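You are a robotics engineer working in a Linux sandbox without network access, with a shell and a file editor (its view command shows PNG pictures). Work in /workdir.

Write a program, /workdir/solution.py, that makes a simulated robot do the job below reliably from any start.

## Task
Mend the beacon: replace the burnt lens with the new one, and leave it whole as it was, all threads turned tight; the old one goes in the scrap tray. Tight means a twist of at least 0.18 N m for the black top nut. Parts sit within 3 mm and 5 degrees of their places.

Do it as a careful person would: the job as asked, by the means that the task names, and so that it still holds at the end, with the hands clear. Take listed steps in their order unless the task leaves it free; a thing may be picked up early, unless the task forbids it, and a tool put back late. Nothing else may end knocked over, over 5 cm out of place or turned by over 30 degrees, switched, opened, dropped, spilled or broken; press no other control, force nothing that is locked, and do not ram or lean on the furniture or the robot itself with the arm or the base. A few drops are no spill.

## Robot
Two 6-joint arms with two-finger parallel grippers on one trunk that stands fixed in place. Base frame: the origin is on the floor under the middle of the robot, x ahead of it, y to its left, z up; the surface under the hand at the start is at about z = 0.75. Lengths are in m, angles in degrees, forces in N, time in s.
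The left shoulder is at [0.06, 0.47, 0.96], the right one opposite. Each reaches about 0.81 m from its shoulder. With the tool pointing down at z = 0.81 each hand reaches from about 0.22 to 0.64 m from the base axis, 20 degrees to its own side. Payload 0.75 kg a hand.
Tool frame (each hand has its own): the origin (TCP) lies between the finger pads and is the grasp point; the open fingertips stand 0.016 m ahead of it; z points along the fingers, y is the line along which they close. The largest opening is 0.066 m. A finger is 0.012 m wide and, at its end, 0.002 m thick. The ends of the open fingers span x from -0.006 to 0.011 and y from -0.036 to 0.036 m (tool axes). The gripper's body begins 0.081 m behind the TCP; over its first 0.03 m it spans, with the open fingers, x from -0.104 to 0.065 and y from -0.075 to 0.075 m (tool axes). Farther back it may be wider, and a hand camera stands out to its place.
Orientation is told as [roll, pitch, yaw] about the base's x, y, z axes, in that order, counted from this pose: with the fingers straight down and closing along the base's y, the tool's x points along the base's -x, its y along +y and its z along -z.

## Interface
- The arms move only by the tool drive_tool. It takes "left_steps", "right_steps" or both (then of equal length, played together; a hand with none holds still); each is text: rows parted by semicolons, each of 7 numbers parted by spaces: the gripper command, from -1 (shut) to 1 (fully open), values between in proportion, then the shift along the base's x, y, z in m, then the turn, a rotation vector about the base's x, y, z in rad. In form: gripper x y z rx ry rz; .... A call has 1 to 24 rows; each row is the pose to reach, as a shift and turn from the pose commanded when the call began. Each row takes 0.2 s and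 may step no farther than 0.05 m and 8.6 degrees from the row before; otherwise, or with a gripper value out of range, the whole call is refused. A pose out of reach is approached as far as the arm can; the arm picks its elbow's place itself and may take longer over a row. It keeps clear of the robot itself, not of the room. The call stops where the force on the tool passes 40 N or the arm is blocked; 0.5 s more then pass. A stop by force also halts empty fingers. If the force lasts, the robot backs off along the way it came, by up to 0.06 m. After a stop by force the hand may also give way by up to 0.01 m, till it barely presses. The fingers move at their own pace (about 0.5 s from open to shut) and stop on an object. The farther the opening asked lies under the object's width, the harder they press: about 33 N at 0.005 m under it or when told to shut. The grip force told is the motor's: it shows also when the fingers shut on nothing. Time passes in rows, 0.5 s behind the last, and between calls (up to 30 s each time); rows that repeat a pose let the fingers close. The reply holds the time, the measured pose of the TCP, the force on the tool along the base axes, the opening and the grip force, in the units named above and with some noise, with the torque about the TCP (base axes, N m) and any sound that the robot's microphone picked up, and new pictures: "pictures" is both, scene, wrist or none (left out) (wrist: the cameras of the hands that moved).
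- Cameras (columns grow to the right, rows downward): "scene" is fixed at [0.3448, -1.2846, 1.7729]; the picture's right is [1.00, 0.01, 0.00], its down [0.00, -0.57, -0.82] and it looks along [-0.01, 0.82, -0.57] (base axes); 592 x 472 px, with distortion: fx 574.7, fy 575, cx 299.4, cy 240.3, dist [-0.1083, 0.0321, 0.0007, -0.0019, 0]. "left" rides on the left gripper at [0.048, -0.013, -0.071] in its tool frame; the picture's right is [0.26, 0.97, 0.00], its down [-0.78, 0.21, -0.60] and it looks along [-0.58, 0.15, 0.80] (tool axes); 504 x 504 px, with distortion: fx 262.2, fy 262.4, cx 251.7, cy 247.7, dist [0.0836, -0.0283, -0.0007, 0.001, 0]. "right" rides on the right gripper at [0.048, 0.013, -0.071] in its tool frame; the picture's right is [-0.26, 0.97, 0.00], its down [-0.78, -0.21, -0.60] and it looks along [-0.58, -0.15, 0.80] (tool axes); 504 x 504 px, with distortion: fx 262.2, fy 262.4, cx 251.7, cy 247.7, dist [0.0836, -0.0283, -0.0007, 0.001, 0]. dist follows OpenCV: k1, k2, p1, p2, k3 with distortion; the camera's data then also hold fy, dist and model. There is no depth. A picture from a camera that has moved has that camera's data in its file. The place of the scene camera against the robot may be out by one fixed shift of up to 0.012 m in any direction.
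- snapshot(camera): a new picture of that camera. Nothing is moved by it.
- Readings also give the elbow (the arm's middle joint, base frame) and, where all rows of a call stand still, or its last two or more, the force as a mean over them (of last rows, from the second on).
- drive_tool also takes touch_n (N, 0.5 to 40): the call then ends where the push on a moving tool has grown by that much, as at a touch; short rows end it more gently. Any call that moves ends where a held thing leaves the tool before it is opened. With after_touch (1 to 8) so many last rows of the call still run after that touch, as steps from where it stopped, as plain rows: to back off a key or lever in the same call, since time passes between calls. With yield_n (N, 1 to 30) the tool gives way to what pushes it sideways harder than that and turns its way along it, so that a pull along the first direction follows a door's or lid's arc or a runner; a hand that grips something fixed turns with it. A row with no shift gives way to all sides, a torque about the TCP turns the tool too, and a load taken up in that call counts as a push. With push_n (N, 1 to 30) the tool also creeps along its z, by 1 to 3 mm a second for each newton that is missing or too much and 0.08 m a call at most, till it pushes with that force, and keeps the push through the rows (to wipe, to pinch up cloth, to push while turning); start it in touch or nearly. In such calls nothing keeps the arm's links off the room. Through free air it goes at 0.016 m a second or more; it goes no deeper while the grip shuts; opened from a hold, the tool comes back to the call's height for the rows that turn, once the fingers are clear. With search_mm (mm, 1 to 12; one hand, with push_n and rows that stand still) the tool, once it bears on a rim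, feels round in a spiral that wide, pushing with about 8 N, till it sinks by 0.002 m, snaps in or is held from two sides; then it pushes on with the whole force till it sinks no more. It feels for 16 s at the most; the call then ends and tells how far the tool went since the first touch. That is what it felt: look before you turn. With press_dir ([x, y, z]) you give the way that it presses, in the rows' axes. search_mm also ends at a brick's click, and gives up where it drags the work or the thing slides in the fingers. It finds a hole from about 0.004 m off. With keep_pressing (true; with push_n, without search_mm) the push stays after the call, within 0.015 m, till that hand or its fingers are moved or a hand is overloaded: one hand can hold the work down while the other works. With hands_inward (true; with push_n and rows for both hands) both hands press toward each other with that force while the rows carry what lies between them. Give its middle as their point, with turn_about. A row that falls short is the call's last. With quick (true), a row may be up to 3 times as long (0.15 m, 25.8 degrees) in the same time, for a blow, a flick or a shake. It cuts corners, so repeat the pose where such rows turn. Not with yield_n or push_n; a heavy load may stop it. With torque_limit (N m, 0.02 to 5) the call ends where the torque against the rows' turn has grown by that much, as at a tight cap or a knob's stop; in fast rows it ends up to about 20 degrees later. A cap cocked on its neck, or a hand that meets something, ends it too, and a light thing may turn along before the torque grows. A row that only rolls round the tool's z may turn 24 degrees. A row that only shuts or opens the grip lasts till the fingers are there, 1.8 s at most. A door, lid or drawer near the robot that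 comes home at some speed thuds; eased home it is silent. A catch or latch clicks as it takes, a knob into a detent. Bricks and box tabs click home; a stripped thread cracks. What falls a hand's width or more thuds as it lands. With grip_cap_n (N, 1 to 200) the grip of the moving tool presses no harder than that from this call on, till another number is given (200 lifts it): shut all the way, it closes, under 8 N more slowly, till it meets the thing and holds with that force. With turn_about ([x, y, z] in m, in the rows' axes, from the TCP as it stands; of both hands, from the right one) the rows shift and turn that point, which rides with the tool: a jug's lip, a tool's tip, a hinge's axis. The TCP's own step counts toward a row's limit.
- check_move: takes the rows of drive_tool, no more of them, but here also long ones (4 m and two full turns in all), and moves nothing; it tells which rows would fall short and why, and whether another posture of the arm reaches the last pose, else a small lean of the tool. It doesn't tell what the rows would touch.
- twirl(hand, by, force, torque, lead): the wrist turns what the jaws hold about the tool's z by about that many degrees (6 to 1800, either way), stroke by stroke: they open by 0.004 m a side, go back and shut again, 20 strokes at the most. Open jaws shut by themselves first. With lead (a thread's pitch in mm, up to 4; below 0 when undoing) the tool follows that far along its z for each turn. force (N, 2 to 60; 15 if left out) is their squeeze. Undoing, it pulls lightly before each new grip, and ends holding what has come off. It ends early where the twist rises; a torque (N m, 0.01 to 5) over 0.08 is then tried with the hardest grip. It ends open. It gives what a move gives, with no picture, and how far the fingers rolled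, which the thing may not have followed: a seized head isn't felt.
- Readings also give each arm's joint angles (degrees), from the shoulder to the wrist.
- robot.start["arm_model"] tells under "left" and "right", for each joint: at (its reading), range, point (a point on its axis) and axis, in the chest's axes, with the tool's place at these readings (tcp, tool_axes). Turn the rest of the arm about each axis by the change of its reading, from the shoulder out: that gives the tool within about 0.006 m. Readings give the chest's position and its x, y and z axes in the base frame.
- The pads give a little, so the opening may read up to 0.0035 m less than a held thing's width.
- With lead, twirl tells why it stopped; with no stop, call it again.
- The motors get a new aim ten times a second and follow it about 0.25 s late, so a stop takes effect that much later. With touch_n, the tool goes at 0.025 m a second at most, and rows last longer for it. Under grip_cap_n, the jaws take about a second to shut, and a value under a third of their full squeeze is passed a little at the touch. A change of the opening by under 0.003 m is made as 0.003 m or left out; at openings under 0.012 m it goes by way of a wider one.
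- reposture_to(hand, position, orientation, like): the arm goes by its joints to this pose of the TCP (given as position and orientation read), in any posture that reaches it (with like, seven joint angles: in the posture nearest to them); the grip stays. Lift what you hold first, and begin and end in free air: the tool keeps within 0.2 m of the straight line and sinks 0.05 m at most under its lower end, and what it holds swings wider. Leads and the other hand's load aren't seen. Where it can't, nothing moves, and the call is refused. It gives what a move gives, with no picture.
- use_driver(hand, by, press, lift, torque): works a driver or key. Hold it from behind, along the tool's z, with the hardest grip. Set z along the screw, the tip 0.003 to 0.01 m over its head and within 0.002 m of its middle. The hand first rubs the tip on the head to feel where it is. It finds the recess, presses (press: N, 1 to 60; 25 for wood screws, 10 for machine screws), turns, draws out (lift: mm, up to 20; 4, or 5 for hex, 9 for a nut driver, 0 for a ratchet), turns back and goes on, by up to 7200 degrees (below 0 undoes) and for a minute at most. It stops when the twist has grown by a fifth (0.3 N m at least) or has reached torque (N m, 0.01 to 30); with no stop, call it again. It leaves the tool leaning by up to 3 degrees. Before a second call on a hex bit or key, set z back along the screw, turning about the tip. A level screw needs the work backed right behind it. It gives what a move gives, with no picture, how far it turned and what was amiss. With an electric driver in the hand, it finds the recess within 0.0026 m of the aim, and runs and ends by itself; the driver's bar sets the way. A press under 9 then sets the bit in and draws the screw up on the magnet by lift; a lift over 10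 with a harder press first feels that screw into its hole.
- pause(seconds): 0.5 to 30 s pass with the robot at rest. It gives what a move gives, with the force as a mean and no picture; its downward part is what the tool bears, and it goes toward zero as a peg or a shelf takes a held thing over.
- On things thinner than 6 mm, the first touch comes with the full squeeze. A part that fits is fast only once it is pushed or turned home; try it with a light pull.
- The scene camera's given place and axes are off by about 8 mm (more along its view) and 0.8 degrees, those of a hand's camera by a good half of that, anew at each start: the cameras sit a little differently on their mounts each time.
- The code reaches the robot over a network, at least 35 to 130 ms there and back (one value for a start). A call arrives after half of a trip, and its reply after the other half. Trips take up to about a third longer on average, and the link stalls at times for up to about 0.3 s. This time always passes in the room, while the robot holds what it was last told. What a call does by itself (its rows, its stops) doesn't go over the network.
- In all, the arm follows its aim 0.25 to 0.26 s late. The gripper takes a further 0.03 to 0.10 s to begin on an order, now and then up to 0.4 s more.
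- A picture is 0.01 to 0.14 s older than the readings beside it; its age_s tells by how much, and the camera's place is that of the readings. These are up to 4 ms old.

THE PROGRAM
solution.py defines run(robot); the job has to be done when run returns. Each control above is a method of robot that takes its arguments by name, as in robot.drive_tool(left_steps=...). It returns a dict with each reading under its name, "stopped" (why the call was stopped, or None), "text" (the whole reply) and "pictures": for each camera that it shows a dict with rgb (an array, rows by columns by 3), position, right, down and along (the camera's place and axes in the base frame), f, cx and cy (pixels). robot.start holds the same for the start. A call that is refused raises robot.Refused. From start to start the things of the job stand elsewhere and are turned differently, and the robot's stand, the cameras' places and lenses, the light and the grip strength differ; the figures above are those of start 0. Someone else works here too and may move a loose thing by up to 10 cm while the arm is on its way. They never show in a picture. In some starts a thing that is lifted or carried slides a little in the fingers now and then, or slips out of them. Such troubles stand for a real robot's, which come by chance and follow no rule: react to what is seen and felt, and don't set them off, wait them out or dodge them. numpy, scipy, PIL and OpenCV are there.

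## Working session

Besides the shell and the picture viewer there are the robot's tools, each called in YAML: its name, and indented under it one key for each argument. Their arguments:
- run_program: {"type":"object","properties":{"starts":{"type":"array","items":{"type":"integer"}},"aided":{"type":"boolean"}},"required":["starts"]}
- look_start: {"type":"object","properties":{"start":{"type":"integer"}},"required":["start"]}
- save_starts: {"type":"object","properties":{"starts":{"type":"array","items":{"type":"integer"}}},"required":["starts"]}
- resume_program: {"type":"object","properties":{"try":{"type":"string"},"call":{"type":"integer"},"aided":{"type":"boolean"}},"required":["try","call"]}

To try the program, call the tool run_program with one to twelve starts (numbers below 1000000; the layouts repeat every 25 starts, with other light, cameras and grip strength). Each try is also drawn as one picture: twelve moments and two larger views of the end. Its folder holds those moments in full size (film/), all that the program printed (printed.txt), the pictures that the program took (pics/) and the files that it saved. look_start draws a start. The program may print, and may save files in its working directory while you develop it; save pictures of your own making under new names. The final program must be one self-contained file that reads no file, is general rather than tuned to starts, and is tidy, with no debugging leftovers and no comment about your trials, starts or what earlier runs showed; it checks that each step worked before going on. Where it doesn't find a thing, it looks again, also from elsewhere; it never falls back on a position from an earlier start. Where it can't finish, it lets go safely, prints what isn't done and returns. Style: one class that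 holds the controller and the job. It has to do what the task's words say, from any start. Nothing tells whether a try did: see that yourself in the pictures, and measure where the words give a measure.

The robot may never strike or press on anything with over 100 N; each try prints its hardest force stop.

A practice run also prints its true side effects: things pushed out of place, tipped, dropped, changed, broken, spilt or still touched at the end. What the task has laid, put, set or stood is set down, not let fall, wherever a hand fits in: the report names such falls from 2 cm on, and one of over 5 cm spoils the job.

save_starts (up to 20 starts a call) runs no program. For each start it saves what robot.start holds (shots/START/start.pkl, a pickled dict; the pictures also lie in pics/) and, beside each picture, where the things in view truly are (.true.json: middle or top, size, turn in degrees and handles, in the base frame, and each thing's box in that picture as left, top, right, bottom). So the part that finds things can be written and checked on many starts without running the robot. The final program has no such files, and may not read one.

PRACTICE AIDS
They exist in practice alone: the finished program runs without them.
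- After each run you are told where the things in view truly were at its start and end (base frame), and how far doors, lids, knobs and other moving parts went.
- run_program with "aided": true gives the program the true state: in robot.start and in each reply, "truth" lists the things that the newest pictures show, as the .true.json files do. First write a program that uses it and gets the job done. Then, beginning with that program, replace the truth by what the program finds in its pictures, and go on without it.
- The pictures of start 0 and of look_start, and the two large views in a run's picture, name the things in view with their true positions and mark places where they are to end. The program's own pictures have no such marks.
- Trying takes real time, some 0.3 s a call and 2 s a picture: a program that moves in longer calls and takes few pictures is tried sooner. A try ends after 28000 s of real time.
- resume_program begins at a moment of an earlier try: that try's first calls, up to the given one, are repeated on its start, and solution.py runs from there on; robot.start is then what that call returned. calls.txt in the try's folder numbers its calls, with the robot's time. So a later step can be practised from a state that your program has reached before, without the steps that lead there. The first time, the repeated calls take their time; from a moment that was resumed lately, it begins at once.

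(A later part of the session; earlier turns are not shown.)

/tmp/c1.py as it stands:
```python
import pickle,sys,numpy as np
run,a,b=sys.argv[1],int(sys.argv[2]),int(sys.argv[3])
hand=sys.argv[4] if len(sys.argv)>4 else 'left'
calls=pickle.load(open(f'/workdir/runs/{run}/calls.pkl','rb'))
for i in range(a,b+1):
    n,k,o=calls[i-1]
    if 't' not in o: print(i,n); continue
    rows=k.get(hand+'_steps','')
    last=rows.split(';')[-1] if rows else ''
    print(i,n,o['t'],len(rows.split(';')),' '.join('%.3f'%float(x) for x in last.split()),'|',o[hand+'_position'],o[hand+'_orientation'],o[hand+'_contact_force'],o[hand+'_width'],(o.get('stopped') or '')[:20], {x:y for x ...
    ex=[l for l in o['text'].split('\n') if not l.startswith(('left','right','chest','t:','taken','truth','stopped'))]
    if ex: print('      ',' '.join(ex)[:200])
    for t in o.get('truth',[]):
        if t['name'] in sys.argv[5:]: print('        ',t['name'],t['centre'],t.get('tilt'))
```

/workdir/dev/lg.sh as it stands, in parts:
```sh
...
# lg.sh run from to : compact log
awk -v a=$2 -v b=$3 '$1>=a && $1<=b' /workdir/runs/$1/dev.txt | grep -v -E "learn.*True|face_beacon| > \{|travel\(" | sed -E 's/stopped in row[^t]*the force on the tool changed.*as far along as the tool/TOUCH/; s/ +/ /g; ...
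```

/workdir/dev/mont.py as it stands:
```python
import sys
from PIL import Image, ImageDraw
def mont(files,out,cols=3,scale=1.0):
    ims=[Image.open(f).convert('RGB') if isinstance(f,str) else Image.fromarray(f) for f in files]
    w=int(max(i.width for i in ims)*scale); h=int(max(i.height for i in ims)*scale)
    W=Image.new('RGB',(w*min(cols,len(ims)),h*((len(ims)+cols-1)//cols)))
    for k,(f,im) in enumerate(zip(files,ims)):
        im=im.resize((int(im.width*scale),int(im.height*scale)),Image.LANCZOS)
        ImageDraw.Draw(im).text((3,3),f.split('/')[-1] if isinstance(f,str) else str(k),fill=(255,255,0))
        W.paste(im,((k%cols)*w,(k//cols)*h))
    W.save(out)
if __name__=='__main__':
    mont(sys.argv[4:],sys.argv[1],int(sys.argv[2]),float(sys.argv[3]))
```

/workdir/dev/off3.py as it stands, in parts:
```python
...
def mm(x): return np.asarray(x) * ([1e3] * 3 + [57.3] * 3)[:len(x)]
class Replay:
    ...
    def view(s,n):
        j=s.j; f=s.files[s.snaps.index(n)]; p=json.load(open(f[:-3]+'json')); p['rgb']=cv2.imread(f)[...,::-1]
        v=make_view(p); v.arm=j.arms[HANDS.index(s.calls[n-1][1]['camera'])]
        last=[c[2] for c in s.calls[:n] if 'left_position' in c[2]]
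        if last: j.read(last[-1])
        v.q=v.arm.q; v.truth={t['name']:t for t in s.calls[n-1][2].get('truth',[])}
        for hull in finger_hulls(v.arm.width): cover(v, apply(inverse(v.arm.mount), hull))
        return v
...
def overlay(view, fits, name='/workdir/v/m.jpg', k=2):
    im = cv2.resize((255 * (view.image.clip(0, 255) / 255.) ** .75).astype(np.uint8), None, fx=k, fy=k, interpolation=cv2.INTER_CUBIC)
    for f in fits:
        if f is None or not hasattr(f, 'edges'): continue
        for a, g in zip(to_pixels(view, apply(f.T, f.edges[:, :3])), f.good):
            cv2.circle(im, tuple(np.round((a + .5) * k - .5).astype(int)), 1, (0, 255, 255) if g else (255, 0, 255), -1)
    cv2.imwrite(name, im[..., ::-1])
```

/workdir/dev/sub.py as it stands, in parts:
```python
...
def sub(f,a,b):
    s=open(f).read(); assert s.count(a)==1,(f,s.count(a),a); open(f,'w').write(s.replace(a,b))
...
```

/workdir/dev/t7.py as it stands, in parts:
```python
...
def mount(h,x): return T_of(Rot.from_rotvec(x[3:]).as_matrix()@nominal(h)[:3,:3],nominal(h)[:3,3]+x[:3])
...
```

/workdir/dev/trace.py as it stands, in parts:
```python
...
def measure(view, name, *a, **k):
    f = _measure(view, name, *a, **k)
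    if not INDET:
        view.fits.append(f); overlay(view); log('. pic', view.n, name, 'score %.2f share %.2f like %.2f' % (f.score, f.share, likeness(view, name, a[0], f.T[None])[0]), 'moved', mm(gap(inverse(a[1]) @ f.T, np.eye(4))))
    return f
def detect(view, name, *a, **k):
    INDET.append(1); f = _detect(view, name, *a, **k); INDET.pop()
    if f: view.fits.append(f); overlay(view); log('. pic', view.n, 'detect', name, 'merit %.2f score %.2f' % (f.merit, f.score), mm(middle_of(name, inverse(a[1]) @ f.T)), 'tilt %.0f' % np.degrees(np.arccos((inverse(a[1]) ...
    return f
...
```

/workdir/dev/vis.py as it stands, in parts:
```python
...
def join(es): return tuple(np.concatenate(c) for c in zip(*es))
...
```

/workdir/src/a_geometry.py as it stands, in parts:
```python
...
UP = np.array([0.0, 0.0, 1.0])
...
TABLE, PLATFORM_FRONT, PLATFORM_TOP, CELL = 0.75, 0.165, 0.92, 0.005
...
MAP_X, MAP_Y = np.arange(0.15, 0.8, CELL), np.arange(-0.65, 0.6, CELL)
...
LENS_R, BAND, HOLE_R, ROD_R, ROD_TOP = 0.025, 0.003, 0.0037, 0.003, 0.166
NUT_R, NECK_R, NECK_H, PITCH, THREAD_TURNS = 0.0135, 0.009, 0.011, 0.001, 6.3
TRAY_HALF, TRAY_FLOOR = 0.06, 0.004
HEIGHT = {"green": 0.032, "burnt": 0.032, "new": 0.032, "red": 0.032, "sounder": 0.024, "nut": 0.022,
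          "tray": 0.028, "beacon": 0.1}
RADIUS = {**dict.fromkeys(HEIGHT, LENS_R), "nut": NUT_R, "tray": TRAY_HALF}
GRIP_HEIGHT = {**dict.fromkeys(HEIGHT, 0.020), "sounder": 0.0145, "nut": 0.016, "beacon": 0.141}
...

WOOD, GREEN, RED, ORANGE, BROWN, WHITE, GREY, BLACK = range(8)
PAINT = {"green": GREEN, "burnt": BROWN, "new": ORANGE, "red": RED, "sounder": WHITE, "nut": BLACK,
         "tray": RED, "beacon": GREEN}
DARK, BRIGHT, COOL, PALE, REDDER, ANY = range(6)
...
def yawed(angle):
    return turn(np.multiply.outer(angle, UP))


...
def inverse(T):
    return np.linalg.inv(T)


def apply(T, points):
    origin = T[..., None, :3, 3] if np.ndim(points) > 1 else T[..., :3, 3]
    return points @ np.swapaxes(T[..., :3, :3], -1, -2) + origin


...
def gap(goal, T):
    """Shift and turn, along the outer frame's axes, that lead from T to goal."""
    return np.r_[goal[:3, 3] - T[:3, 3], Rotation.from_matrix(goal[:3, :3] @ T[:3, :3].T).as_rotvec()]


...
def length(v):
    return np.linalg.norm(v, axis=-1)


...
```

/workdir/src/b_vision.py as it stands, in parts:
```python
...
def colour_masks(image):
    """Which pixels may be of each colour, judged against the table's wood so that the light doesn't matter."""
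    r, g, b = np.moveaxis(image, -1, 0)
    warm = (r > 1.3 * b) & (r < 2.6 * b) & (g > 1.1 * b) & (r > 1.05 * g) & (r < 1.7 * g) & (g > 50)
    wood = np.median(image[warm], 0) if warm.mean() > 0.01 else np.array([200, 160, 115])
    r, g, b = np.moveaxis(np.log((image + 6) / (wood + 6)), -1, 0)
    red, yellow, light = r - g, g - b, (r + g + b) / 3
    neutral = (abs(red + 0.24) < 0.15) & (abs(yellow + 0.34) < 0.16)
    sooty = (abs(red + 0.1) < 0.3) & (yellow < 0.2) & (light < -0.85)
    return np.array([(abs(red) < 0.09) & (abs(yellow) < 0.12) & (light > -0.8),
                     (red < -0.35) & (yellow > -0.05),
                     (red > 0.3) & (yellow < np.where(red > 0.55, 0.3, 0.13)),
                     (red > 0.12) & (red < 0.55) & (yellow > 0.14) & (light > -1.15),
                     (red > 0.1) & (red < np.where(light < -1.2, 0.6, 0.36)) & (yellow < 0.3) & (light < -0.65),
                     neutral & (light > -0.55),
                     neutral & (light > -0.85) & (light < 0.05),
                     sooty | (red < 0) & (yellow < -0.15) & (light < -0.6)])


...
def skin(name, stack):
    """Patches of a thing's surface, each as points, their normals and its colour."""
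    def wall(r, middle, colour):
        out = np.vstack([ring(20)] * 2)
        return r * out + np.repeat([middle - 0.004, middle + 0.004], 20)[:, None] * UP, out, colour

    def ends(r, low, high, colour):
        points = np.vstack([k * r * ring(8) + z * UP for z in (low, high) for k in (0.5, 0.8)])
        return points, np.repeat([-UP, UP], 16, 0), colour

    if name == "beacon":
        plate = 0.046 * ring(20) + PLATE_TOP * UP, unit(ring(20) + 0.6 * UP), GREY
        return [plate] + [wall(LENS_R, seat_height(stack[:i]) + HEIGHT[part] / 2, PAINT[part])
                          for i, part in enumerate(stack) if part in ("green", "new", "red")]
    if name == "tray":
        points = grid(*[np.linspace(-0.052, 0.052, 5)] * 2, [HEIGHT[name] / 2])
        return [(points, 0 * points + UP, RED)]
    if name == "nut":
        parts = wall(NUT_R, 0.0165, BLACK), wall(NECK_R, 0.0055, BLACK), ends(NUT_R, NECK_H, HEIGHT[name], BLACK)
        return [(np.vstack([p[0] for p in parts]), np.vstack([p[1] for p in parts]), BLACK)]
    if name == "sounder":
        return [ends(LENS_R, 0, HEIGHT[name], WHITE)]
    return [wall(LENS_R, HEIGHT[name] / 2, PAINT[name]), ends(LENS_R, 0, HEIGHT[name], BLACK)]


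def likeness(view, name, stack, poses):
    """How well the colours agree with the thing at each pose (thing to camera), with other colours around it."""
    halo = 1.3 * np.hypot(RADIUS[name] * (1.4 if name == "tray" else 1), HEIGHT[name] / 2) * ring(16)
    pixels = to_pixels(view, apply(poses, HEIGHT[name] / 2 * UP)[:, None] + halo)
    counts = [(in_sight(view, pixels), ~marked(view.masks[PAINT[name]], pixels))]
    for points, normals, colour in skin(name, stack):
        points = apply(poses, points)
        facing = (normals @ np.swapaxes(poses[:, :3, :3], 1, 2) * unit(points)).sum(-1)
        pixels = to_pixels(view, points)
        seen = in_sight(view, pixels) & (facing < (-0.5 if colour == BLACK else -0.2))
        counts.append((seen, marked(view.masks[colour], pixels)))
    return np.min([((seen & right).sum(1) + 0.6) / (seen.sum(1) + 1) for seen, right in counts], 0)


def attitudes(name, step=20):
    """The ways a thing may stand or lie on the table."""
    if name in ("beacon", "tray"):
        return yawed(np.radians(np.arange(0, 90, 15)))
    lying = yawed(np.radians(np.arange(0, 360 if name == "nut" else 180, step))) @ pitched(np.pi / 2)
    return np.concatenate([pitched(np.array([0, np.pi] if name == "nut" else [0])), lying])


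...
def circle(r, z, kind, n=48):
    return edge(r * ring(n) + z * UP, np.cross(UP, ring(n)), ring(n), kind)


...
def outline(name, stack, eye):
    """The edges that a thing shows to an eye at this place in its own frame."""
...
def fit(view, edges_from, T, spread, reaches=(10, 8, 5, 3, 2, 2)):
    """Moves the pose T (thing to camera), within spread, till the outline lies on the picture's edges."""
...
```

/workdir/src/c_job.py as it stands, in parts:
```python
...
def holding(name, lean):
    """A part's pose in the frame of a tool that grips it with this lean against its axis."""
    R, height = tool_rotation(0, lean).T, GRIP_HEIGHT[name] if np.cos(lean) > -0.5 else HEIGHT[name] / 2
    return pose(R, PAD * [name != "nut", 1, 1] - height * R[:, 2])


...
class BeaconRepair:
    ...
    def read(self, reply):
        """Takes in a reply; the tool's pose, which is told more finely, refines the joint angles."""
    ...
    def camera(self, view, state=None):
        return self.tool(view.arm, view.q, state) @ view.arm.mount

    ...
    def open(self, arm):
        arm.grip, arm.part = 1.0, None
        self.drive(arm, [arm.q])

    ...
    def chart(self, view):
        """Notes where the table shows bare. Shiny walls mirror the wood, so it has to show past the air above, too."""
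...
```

View /workdir/v/m.jpg

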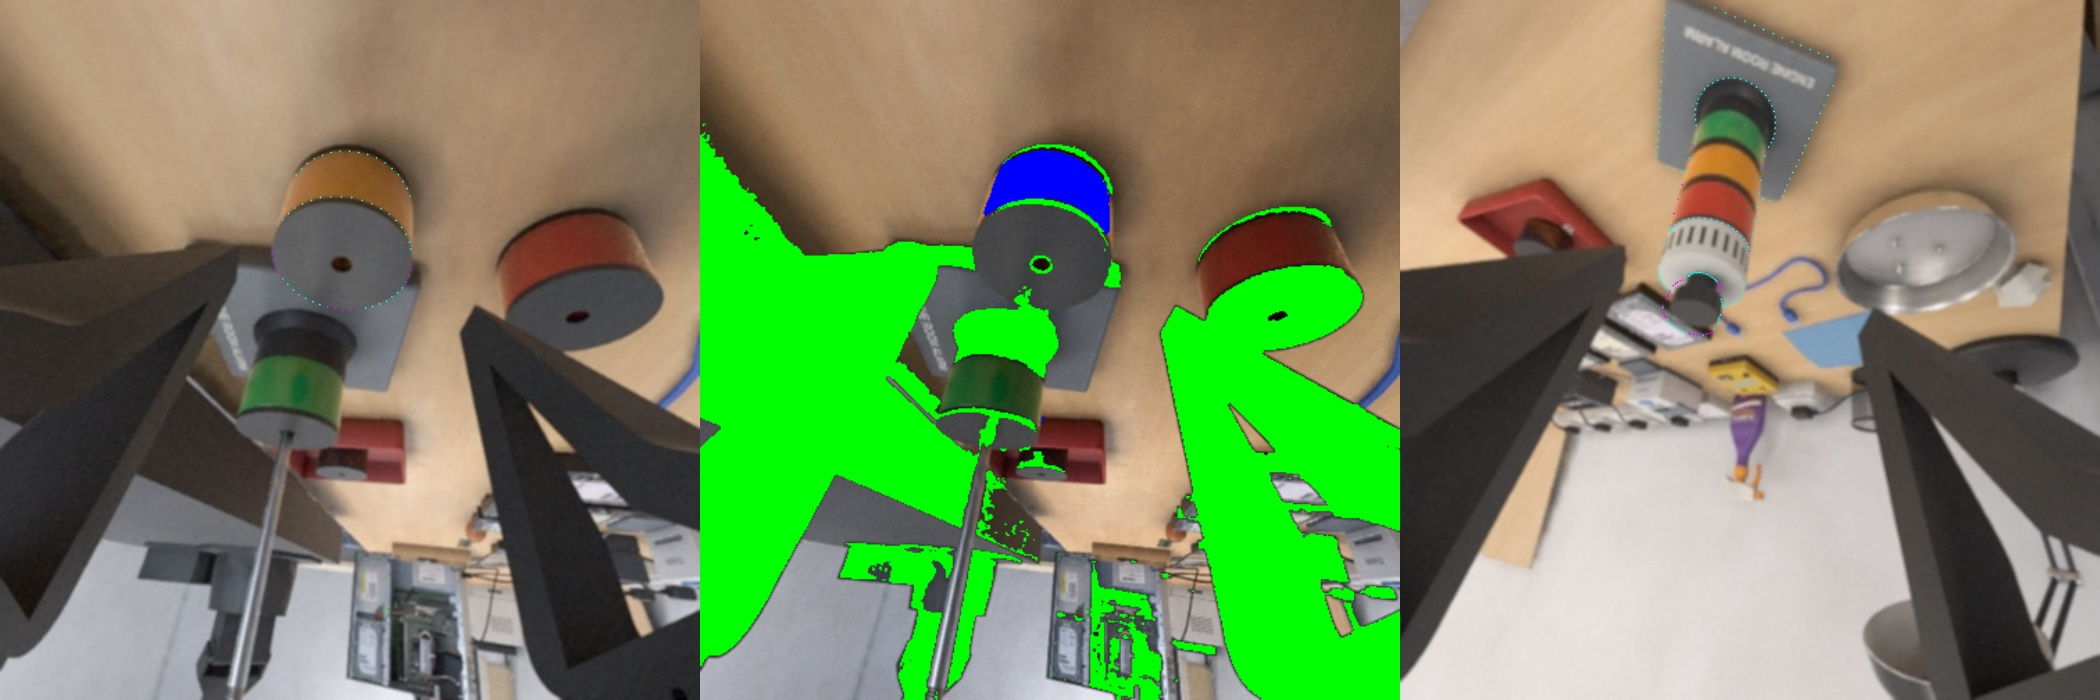

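```bash
cd /workdir && awk '$1>=186 && $1<=240' runs/024_start15/dev.txt | grep -v "learn" | sed -E 's/stopped in row[^t]*the force on the tool changed.*as far along as the tool/TOUCH/; s/ +/ /g' | cut -c1-170 | head -50; ls runs/024_start15/ov | sort -n | tail -22 | tr '\n' ' '
```

```text
 186 322 . pic 186 burnt score 0.57 share 1.00 like 0.60 moved [-0.4 -0.9 -1.0 -0.3 0.5 -0.1]
 186 322 set_down ends -> None new [617.5 182.9 764.5] true [608.0 184.0 770.0] tray [404.9 33.5 764.0] true [397.0 38.0 764.0] nut [488.2 151.4 759.7] true [490.0 152.0 
 186 322 find(burnt)
 187 325 travel(left, [353 122 965] h-52 l14) -> None miss [-1.3 1.0 -3.4 0.5 0.2 0.1]
 188 325 . pic 188 detect burnt merit 0.75 score 0.77 [406.1 34.1 769.2] tilt 2
 188 325 find ends -> None new [617.5 182.9 764.5] true [608.0 184.0 770.0] tray [404.9 33.5 764.0] true [397.0 38.0 764.0] nut [488.2 151.4 759.7] true [490.0 152.0 761.
 188 325 shift(new)
 188 325 pick(left, new, [620 182 749] h-0 l9, [616 184 778] h-23 l19)
 189 329 travel(left, [600 192 830] h-23 l19) -> None miss [ 1.7 -0.8 0.2 0.1 0.1 0.2]
 190 329 . pic 190 new score 0.95 share 1.00 like 0.96 moved [-8.5 -0.4 4.9 -1.3 -0.0 -0.5]
 194 335 !!! reach RuntimeError("the hand didn't get to its place") 
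 194 335 recover()
 196 336 shift(new)
 196 336 pick(left, new, [610 181 752] h-1 l10, [607 184 781] h-23 l20)
 197 338 travel(left, [591 194 833] h-23 l20) -> None miss [-1.7 1.8 0.6 0.0 0.0 0.1]
 198 338 . pic 198 new score 0.98 share 1.00 like 0.97 moved [ 6.9 -3.0 -1.3 -2.0 2.3 -0.2]
 202 344 !!! reach RuntimeError("the hand didn't get to its place") 
 202 344 recover()
 204 345 shift(new)
 204 345 pick(left, new, [617 178 752] h-1 l10, [615 182 781] h-24 l19)
 205 347 travel(left, [601 194 833] h-24 l19) -> None miss [-1.4 1.4 -1.0 0.1 0.2 -0.3]
 206 347 . pic 206 new score 0.84 share 1.00 like 0.82 moved [-0.3 -1.3 -4.0 7.2 5.0 -1.1]
 210 354 reach(left, [618 177 778] h-24 l10, 0.0080, touch_n=15) -> None miss [-1.2 -0.7 -3.0 0.1 0.4 -0.0]
 216 358 aim(left, [2.0 0.0 9.0], [617.3 176.7 768.5]) -> None tcp-B [223.5 -66.0 30.3] w 66.0 Fz 8.5 M 0.00
 217 364 shut(left, new, 25) -> False tcp-B [221.7 -65.6 31.0] w 58.2 Fz 8.4 M 0.34
 217 364 !!! pick RuntimeError('the fingers missed the new lens') 
 217 364 recover()
 220 368 find(new)
 221 372 travel(left, [520 209 965] h-11 l14) -> None miss [-0.9 0.2 0.4 0.0 0.3 -0.1]
 222 372 . pic 222 detect new merit 0.84 score 0.86 [630.5 165.3 758.0] tilt 2
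 222 372 find ends -> None new [627.1 166.1 763.0] true [623.0 168.0 766.0] tray [404.9 33.5 764.0] true [397.0 38.0 764.0] nut [488.2 151.4 759.7] true [490.0 152.0 761.
 222 372 shift(new)
 222 372 pick(left, new, [627 166 747] h0 l0, [626 167 776] h-22 l20)
 223 376 travel(left, [609 174 828] h-22 l20) -> None miss [ 0.7 0.8 0.1 0.0 -0.0 0.0]
 224 376 . pic 224 new score 0.87 share 1.00 like 0.97 moved [-3.0 0.4 1.4 -0.5 -0.6 -0.1]
 228 381 !!! reach RuntimeError("the hand didn't get to its place") 
 228 381 recover()
 230 383 shift(new)
 230 383 pick(left, new, [624 167 748] h0 l0, [623 167 778] h-22 l20)
 231 385 travel(left, [605 174 829] h-22 l20) -> None miss [-1.6 -1.2 1.9 -0.1 0.1 -0.0]
 232 385 . pic 232 new score 0.83 share 1.00 like 0.77 moved [ 7.5 -7.2 0.3 -0.7 -0.3 -1.1]
 236 390 !!! reach RuntimeError("the hand didn't get to its place") 
 236 390 recover()
 238 392 shift(new)
 238 392 pick(left, new, [631 160 749] h-1 l0, [630 160 778] h-23 l20)
 239 394 travel(left, [613 168 830] h-23 l20) -> None miss [-1.4 -0.7 2.6 0.1 -0.0 -0.2]
 240 394 . pic 240 new score 0.77 share 1.00 like 0.51 moved [13.8 -8.0 -0.3 -0.4 -0.1 -1.0]
120.jpg 126.jpg 128.jpg 136.jpg 138.jpg 152.jpg 154.jpg 162.jpg 164.jpg 176.jpg 178.jpg 186.jpg 188.jpg 190.jpg 198.jpg 206.jpg 222.jpg 224.jpg 232.jpg 240.jpg 248.jpg 264.jpg 
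```

View /workdir/runs/024_start15/film.png

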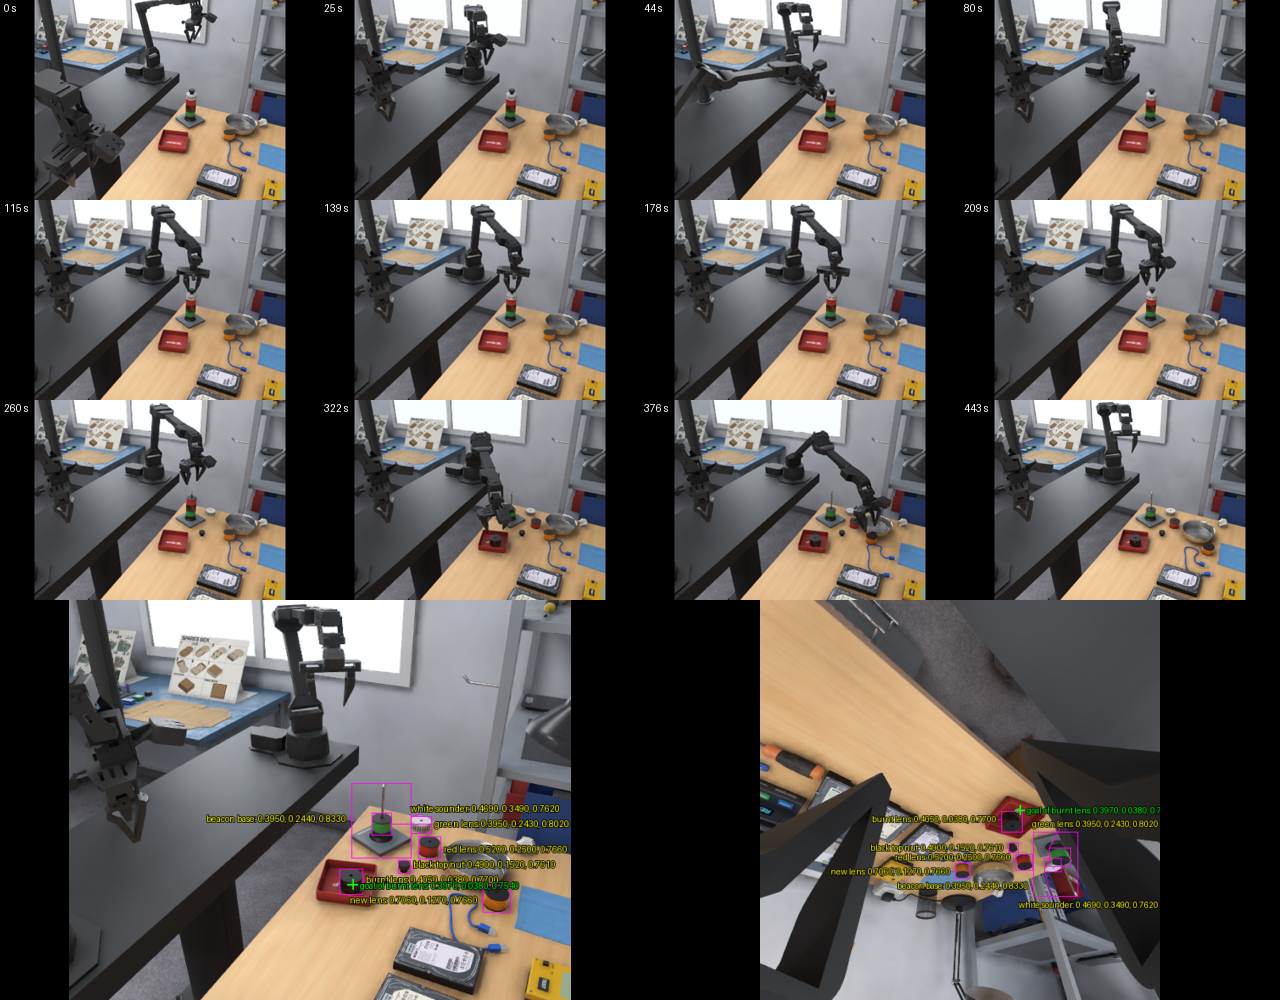

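```bash
cd /workdir && python3 dev/mont.py v/m.jpg 3 0.6 runs/024_start15/ov/{190,198,206,224,240}.jpg runs/024_start0/ov/408.jpg; python3 /tmp/c1.py 024_start15 189 203 left 'new lens' 'steel parts dish' | cut -c1-180
```

```text
189 drive_tool 329.4 13 1.000 0.254 0.071 -0.138 -0.063 -0.037 0.522 | [0.5994, 0.1947, 0.8316] [-3.2, -19.3, -21.8] [-4.5, 2.0, 0.2] 0.066  {}
         new lens [0.608, 0.184, 0.77] 9
         steel parts dish [0.64, 0.285, 0.771] 0
190 snapshot
191 drive_tool 330.4 2 1.000 -0.007 0.000 -0.025 -0.012 0.014 -0.010 | [0.5974, 0.1942, 0.8127] [-4.0, -19.5, -21.6] [0.0, -0.2, 1.8] 0.066  {}
         new lens [0.608, 0.184, 0.77] 9
         steel parts dish [0.64, 0.285, 0.771] 0
192 drive_tool 332.6 7 1.000 0.013 -0.014 -0.025 -0.016 -0.014 0.003 | [0.6112, 0.1893, 0.7885] [-4.4, -20.3, -20.6] [-6.0, 5.3, 4.8] 0.066  {'touch_n': 15}
         new lens [0.608, 0.18, 0.77] 10
         steel parts dish [0.632, 0.279, 0.778] 11
193 drive_tool 333.6 2 1.000 -0.002 -0.003 -0.001 0.005 0.002 -0.015 | [0.6131, 0.1888, 0.789] [-4.3, -20.3, -20.7] [-5.1, 4.7, 6.0] 0.066  {'touch_n': 15}
         new lens [0.61, 0.179, 0.771] 10
         steel parts dish [0.63, 0.278, 0.778] 10
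194 drive_tool 334.6 2 1.000 -0.005 0.002 -0.007 0.009 0.013 -0.005 | [0.6137, 0.188, 0.7879] [-4.3, -20.7, -21.2] [0.2, 0.7, 9.2] 0.066  {'touch_n': 15}
         new lens [0.612, 0.178, 0.771] 12
         steel parts dish [0.631, 0.277, 0.78] 13
195 reposture_to 335.3 1  | [0.6145, 0.1891, 0.7895] [-4.1, -20.6, -21.3] [-3.6, 2.7, 2.4] 0.066  {'hand': 'left'}
         new lens [0.613, 0.179, 0.773] 14
         steel parts dish [0.627, 0.278, 0.777] 8
196 reposture_to 336.1 1  | [0.6155, 0.1891, 0.7901] [-4.2, -20.8, -21.2] [-1.2, 2.1, 3.5] 0.066  {'hand': 'right'}
         new lens [0.614, 0.179, 0.774] 14
         steel parts dish [0.626, 0.278, 0.776] 7
197 drive_tool 337.8 3 1.000 -0.025 0.006 0.052 0.006 0.012 -0.020 | [0.5937, 0.194, 0.8347] [-4.3, -19.8, -21.9] [3.9, -1.6, -1.2] 0.066  {}
         new lens [0.616, 0.181, 0.77] 9
         steel parts dish [0.625, 0.281, 0.771] 0
198 snapshot
199 drive_tool 339.0 3 1.000 0.020 -0.000 -0.029 -0.030 0.048 -0.003 | [0.6079, 0.1902, 0.8177] [-7.0, -18.4, -21.9] [-4.8, 2.1, 0.6] 0.066  {}
         new lens [0.616, 0.181, 0.77] 9
         steel parts dish [0.625, 0.281, 0.771] 0
200 drive_tool 341.4 7 1.000 0.008 -0.013 -0.032 -0.007 -0.003 0.003 | [0.6211, 0.186, 0.7913] [-7.3, -19.2, -20.8] [-5.6, 4.3, 6.2] 0.066  {'touch_n': 15}
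         new lens [0.617, 0.175, 0.769] 7
         steel parts dish [0.624, 0.273, 0.78] 13
201 drive_tool 342.5 2 1.000 -0.008 -0.000 -0.010 0.015 0.024 -0.016 | [0.6198, 0.1858, 0.7887] [-7.2, -19.1, -21.2] [-3.0, 3.1, 8.6] 0.066  {'touch_n': 15}
         new lens [0.615, 0.175, 0.766] 1
         steel parts dish [0.628, 0.272, 0.783] 18
202 drive_tool 343.6 2 1.000 0.004 -0.001 0.005 -0.004 -0.009 0.007 | [0.6197, 0.1856, 0.7884] [-6.9, -18.9, -21.3] [-5.3, 3.4, 6.5] 0.066  {'touch_n': 15}
         new lens [0.615, 0.175, 0.766] 0
         steel parts dish [0.627, 0.272, 0.782] 17
203 reposture_to 344.4 1  | [0.6201, 0.1861, 0.7899] [-6.8, -18.7, -21.4] [-3.8, 1.7, 3.4] 0.066  {'hand': 'left'}
         new lens [0.615, 0.176, 0.767] 2
         steel parts dish [0.624, 0.273, 0.78] 13
```

View /workdir/v/m.jpg

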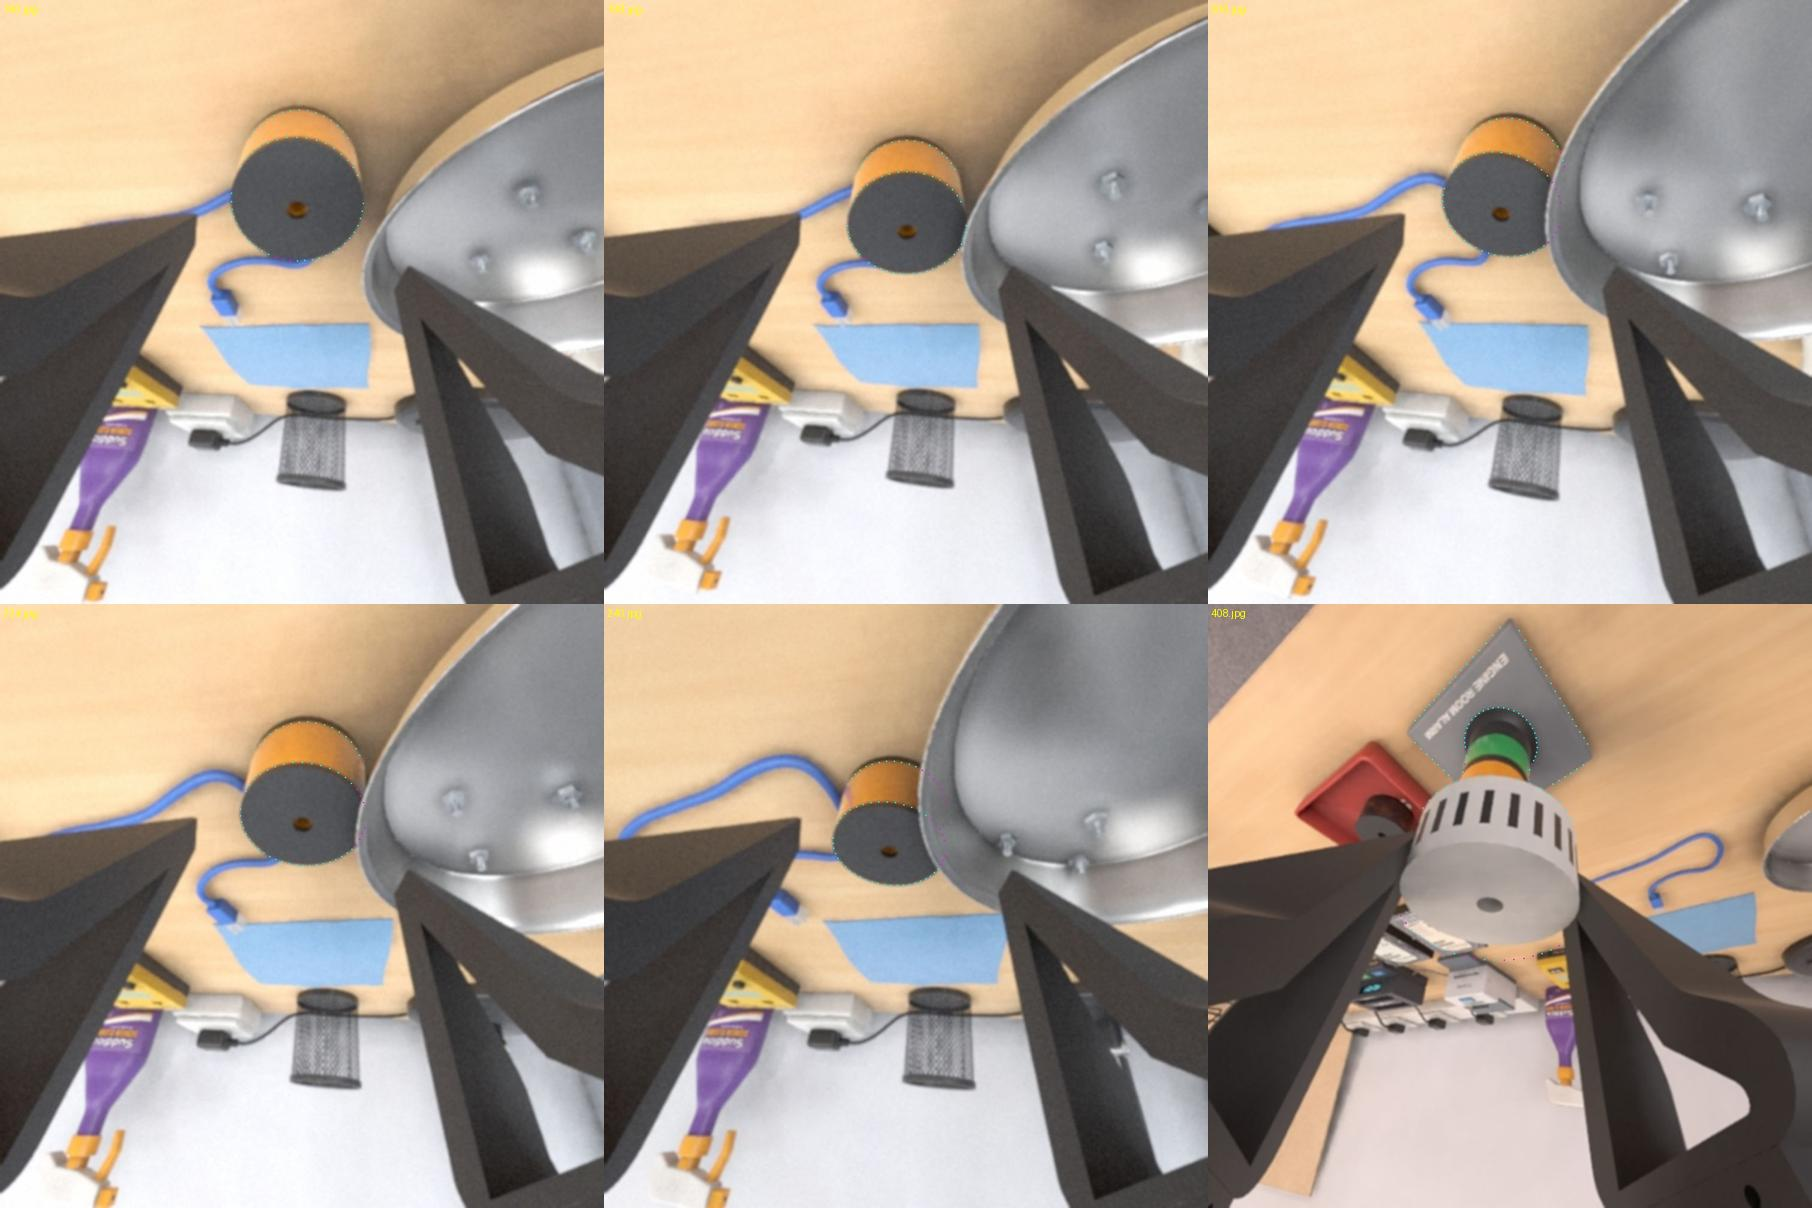

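```bash
cd /workdir && cat > /tmp/e5.py <<'E'
exec(open('/workdir/dev/off3.py').read())
ims=[]
for run in ('024_start15','024_start14','024_start18'):
    r=Replay(run); j=r.j; j.votes=j.votes*0
    T={}
    for c in r.calls[:40]:
        for t in c[2].get('truth',[]): T[t['name']]=t
    print(T['steel parts dish'],T['new lens'])
    for n in [n for n in r.snaps if n<=35]: j.chart(r.view(n))
    im=np.dstack([(j.votes>0)*120+(j.space>0)*100]*3).astype(np.uint8); im=cv2.resize(im,None,fx=6,fy=6,interpolation=0)
    for name,rad in (('steel parts dish',.07),('new lens',.025)):
        c=T[name]['centre']; cv2.circle(im,(int(((c[1]-MAP_Y[0])/CELL+.5)*6),int(((c[0]-MAP_X[0])/CELL+.5)*6)),int(rad/CELL*6),(0,0,255),1)
    ims.append(im[:,750:1400])
cv2.imwrite('/workdir/v/m.jpg',np.hstack(ims))
E
python3 /tmp/e5.py
```

```text
{'name': 'steel parts dish', 'centre': [0.64, 0.285, 0.771], 'size': [0.15, 0.146, 0.042], 'yaw': -90.0, 'tilt': 0, 'foot_top_z': [0.75, 0.792]} {'name': 'new lens', 'centre': [0.608, 0.184, 0.77], 'size': [0.05, 0.05, 0.032], 'yaw': 158.0, 'tilt': 9, 'foot_top_z': [0.749, 0.79]}
{'name': 'steel parts dish', 'centre': [0.49, 0.185, 0.771], 'size': [0.15, 0.146, 0.042], 'yaw': -90.0, 'tilt': 0, 'foot_top_z': [0.75, 0.792]} {'name': 'new lens', 'centre': [0.632, 0.113, 0.768], 'size': [0.05, 0.05, 0.032], 'yaw': 117.0, 'tilt': 1, 'foot_top_z': [0.751, 0.784]}
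{'name': 'steel parts dish', 'centre': [0.49, 0.285, 0.771], 'size': [0.15, 0.146, 0.042], 'yaw': -90.0, 'tilt': 0, 'foot_top_z': [0.75, 0.792]} {'name': 'new lens', 'centre': [0.508, 0.253, 0.789], 'size': [0.05, 0.05, 0.032], 'yaw': 43.0, 'tilt': 90, 'foot_top_z': [0.757, 0.821]}
```

View /workdir/v/m.jpg

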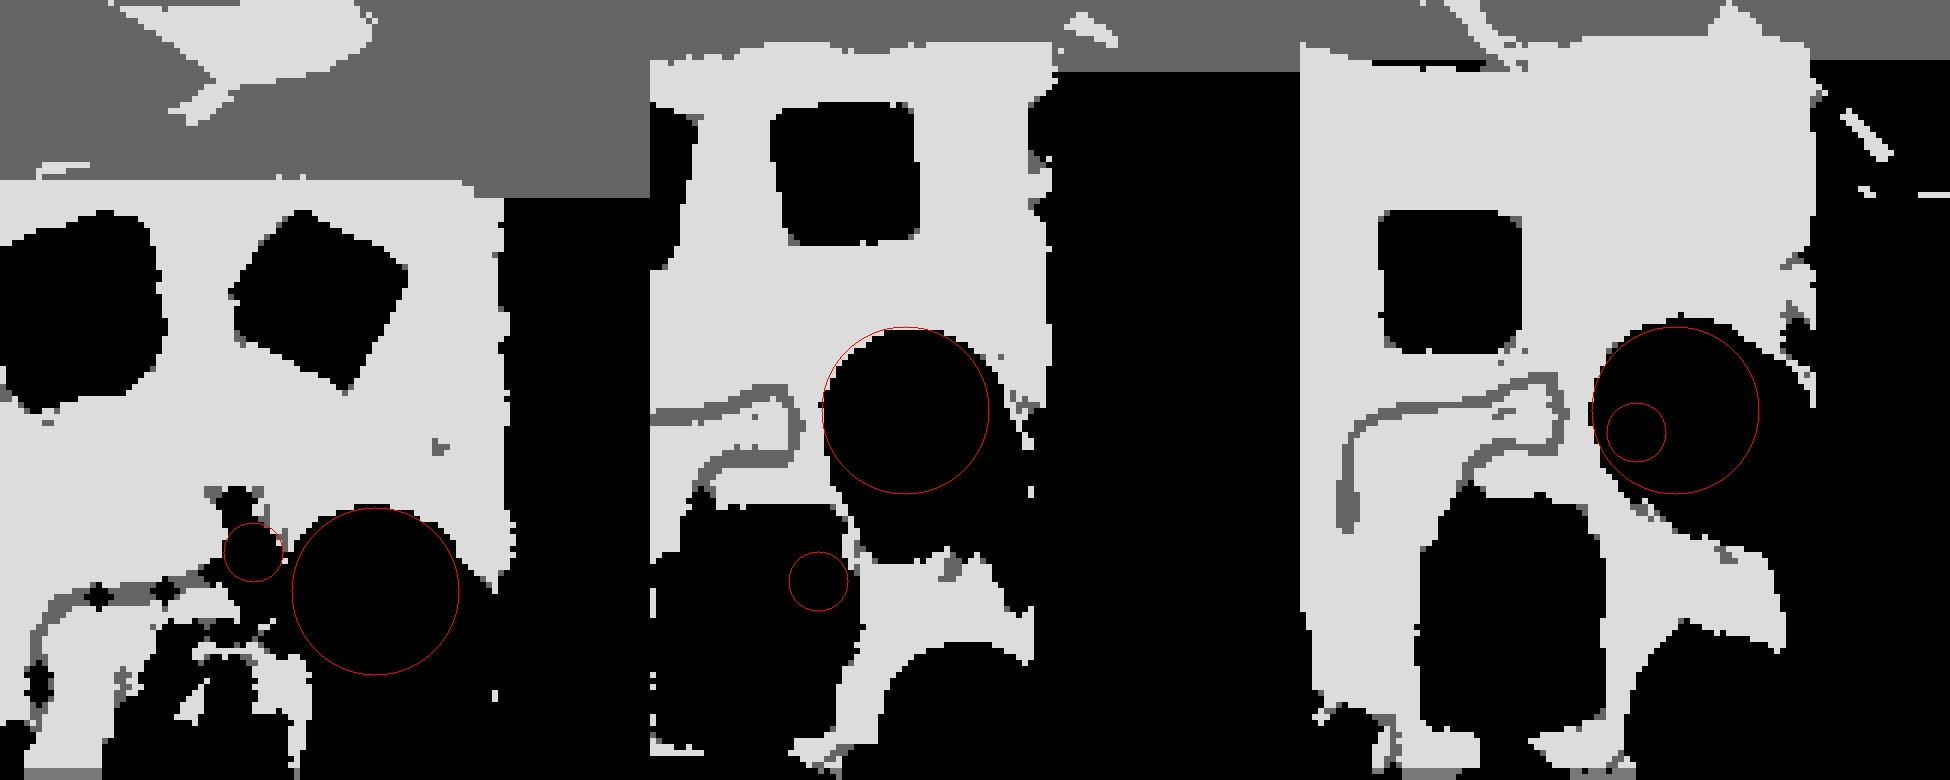

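```bash
cd /workdir && cat dev/sub.py && cat > /tmp/ed1.py <<'E'
exec(open('/workdir/dev/sub.py').read())
sub(A,'''          "tray": 0.028, "beacon": 0.1}
RADIUS = {**dict.fromkeys(HEIGHT, LENS_R), "nut": NUT_R, "tray": TRAY_HALF}''','''          "tray": 0.028, "dish": 0.042, "beacon": 0.1}
RADIUS = {**dict.fromkeys(HEIGHT, LENS_R), "nut": NUT_R, "tray": TRAY_HALF, "dish": 0.074}''')
sub(A,'''WOOD, GREEN, RED, ORANGE, BROWN, WHITE, GREY, BLACK = range(8)''','''WOOD, GREEN, RED, ORANGE, BROWN, WHITE, GREY, BLACK, PLAIN = range(9)''')
sub(A,'''"tray": RED, "beacon": GREEN}''','''"tray": RED, "dish": PLAIN, "beacon": GREEN}''')
sub(B,'''                     sooty | (red < 0) & (yellow < -0.15) & (light < -0.6)])''','''                     sooty | (red < 0) & (yellow < -0.15) & (light < -0.6),
                     sooty | (red < 0) & (red > -0.45) & (yellow < -0.15)])''')
sub(B,'''    if name == "sounder":
        return [ends(LENS_R, 0, HEIGHT[name], WHITE)]
    return [wall(LENS_R, HEIGHT[name] / 2, PAINT[name]), ends(LENS_R, 0, HEIGHT[name], BLACK)]''','''    if name in ("sounder", "dish"):
        return [ends(RADIUS[name], 0, HEIGHT[name], PAINT[name])]
    return [wall(LENS_R, HEIGHT[name] / 2, PAINT[name]), ends(LENS_R, 0, HEIGHT[name], PLAIN)]''')
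sub(B,'''(-0.5 if colour == BLACK else -0.2)''','''(-0.5 if colour in (BLACK, PLAIN) else -0.2)''')
sub(B,'''    if name in ("beacon", "tray"):
        return yawed(np.radians(np.arange(0, 90, 15)))''','''    if name in ("beacon", "tray", "dish"):
        return yawed(np.radians(np.arange(0, 90, 90 if name == "dish" else 15)))''')
sub(B,'''    if name == "nut":
        solids =''','''    if name == "dish":
        return circle(RADIUS[name], top, COOL)
    if name == "nut":
        solids =''')
E
python3 /tmp/ed1.py && cat > /tmp/e6.py <<'E'
exec(open('/workdir/dev/off3.py').read())
import time
for run in sys.argv[1:]:
    r=Replay(run); j=r.j
    T={}
    for c in r.calls[:60][::-1]:
        for t in c[2].get('truth',[]): T[t['name']]=t
    d=np.array(T['steel parts dish']['centre']); out=[]; t0=time.time()
    for n in [n for n in r.snaps if n<=36]:
        v=r.view(n); cam=j.camera(v)
        f=detect(v,'dish',[],inverse(cam))
        if f:
            eye=cam[:3,3]; m=apply(cam@f.T,.042*UP); m2=eye+(m-eye)*(.792-eye[2])/(m[2]-eye[2])
            out.append('%d: m%.2f sh%.2f d%.2f %s %s'%(n,f.merit,f.share,length(f.T[:3,3]),mm(m-d-[0,0,.021]).round(),mm(m2-d)[:2].round()))
    print(run,'%.1fs'%(time.time()-t0),'\n   '.join(['']+out))
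E
python3 /tmp/e6.py 024_start{15,14,18,22,0}
```

```text
A,B,C='/workdir/src/a_geometry.py','/workdir/src/b_vision.py','/workdir/src/c_job.py'
def sub(f,a,b):
    s=open(f).read(); assert s.count(a)==1,(f,s.count(a),a); open(f,'w').write(s.replace(a,b))
def between(f,a,b,new):
    "replace from the start of a up to (not including) b"
    s=open(f).read(); assert s.count(a)==1,(s.count(a),a); i=s.index(a); k=s.index(b,i+1); open(f,'w').write(s[:i]+new+s[k:])
024_start15 1.0s 
   13: m0.76 sh1.00 d0.59 [ 2.  2. -6.] [-5. -1.]
024_start14 1.1s 
   12: m0.72 sh0.90 d0.54 [ 7. 10. -2.] [ 4. 11.]
   15: m0.80 sh1.00 d0.47 [ 3. 10.  1.] [ 3. 10.]
   22: m0.65 sh0.77 d0.43 [6. 4. 0.] [6. 5.]
   26: m0.65 sh0.71 d0.37 [4. 5. 0.] [5. 5.]
   30: m0.82 sh0.73 d0.41 [ 4.  9. -0.] [ 4. 10.]
   32: m0.61 sh1.00 d0.43 [ 4.  9. -0.] [4. 9.]
   34: m0.65 sh0.67 d0.37 [ 3.  9. -0.] [3. 9.]
   36: m0.79 sh0.60 d0.39 [ 4. 10.  0.] [4. 9.]
024_start18 1.0s 
   1: m0.77 sh1.00 d0.45 [-147.  -79.   17.] [-138.  -87.]
   14: m0.74 sh0.73 d0.50 [-7.  4.  2.] [-6.  5.]
   30: m0.82 sh0.71 d0.41 [-8.  4.  3.] [-6.  5.]
024_start22 1.1s 
   1: m0.81 sh0.77 d0.41 [-291.  -19.   36.] [-287.  -43.]
   12: m0.78 sh0.73 d0.55 [ 6. -1. -4.] [3. 1.]
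   15: m0.71 sh1.00 d0.48 [-0.  2.  1.] [0. 2.]
   22: m0.47 sh0.73 d0.48 [ 2. -4.  0.] [ 2. -3.]
   29: m0.79 sh0.65 d0.41 [1. 1. 0.] [1. 1.]
   35: m0.83 sh0.62 d0.40 [ 2.  1. -2.] [-0.  0.]
024_start0 1.0s 
   12: m0.85 sh0.90 d0.58 [-0. -1. -1.] [-2. -1.]
   13: m0.47 sh0.67 d0.57 [ -67. -429.   25.] [ -35. -415.]
   34: m0.60 sh1.00 d0.51 [-1.  0.  0.] [-1.  0.]
```

```bash
cd /workdir && cat > /tmp/e7.py <<'E'
exec(open('/workdir/dev/off3.py').read())
r=Replay('024_start0'); j=r.j; arm=j.arms[0]
ims=[]
for seq in ((406,408,412,414),(439,441,445,449)):
  held=holding('sounder',np.radians(20))
  for k,n in enumerate(seq):
    v=r.view(n); T=inverse(arm.mount)@held
    b=measure(v,'sounder',[],T,16)
    a=fit(v,lambda eye:outline('sounder',[],eye),T,[.002]*3+[.03,.03,1e-4],(3,2,2))
    print(n,'near %.2f'%a.score,mm(gap(inverse(T)@a.T,np.eye(4))),'wide %.2f'%b.score,mm(gap(inverse(T)@b.T,np.eye(4))))
    if k==0: held=arm.mount@b.T
    if k==1:
      for f in (a,b):
        overlay(v,[f],'/tmp/o.jpg',3); ims.append(cv2.imread('/tmp/o.jpg')[380:930,430:980])
cv2.imwrite('/workdir/v/m.jpg',np.hstack(ims))
E
python3 /tmp/e7.py; grep -h -E "\. pic [0-9]+ (sounder|red|new|burnt|nut) score .* share 0\.[5-8]" runs/024_*/dev.txt | awk '{n=$6; s=$8; c[n]++; if (s<0.6) lo[n]++; else if (s<0.8) mid[n]++} END{for (k in c) print k,c[k],"<.6:",lo[k],"<.8:",mid[k]}'
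```

```text
406 near 0.97 [-0.75 -0.07  0.59 -0.3  -1.21 -0.  ] wide 0.97 [-0.71 -0.07  0.56 -0.33 -1.3  -0.  ]
408 near 0.77 [-0.25 -0.05  0.09  0.18  0.44 -0.  ] wide 0.71 [-1.89 -0.37  5.22  0.01 -6.29  0.16]
412 near 0.74 [-0.34 -0.11  0.26 -0.09  0.37 -0.  ] wide 0.79 [-0.83 -0.55  1.17 -2.3   0.17 -0.34]
414 near 0.82 [-0.39 -0.07  0.21 -0.21  0.57  0.  ] wide 0.58 [-1.22 -0.1   3.16  0.68 -3.62 -0.52]
439 near 0.92 [-0.1   0.09  1.7   0.69 -0.75  0.  ] wide 0.92 [-0.05  0.08  1.67  0.78 -0.84 -0.23]
441 near 0.77 [-0.35 -0.03  0.16 -0.13  0.26  0.  ] wide 0.77 [-1.94 -0.27  5.29  0.22 -7.18  0.2 ]
445 near 0.80 [-0.22 -0.13  0.11 -0.52 -0.16 -0.  ] wide 0.82 [-1.37 -0.84  1.32 -3.    1.29 -0.34]
449 near 0.97 [-0.4  -0.1   0.23 -0.36  0.38  0.  ] wide 0.97 [-0.42 -0.09  0.24 -0.39  0.41 -0.  ]
new 37 <.6:  <.8: 1
nut 50 <.6:  <.8: 1
red 53 <.6:  <.8: 1
sounder 52 <.6: 2 <.8: 10
burnt 22 <.6:  <.8: 3
```

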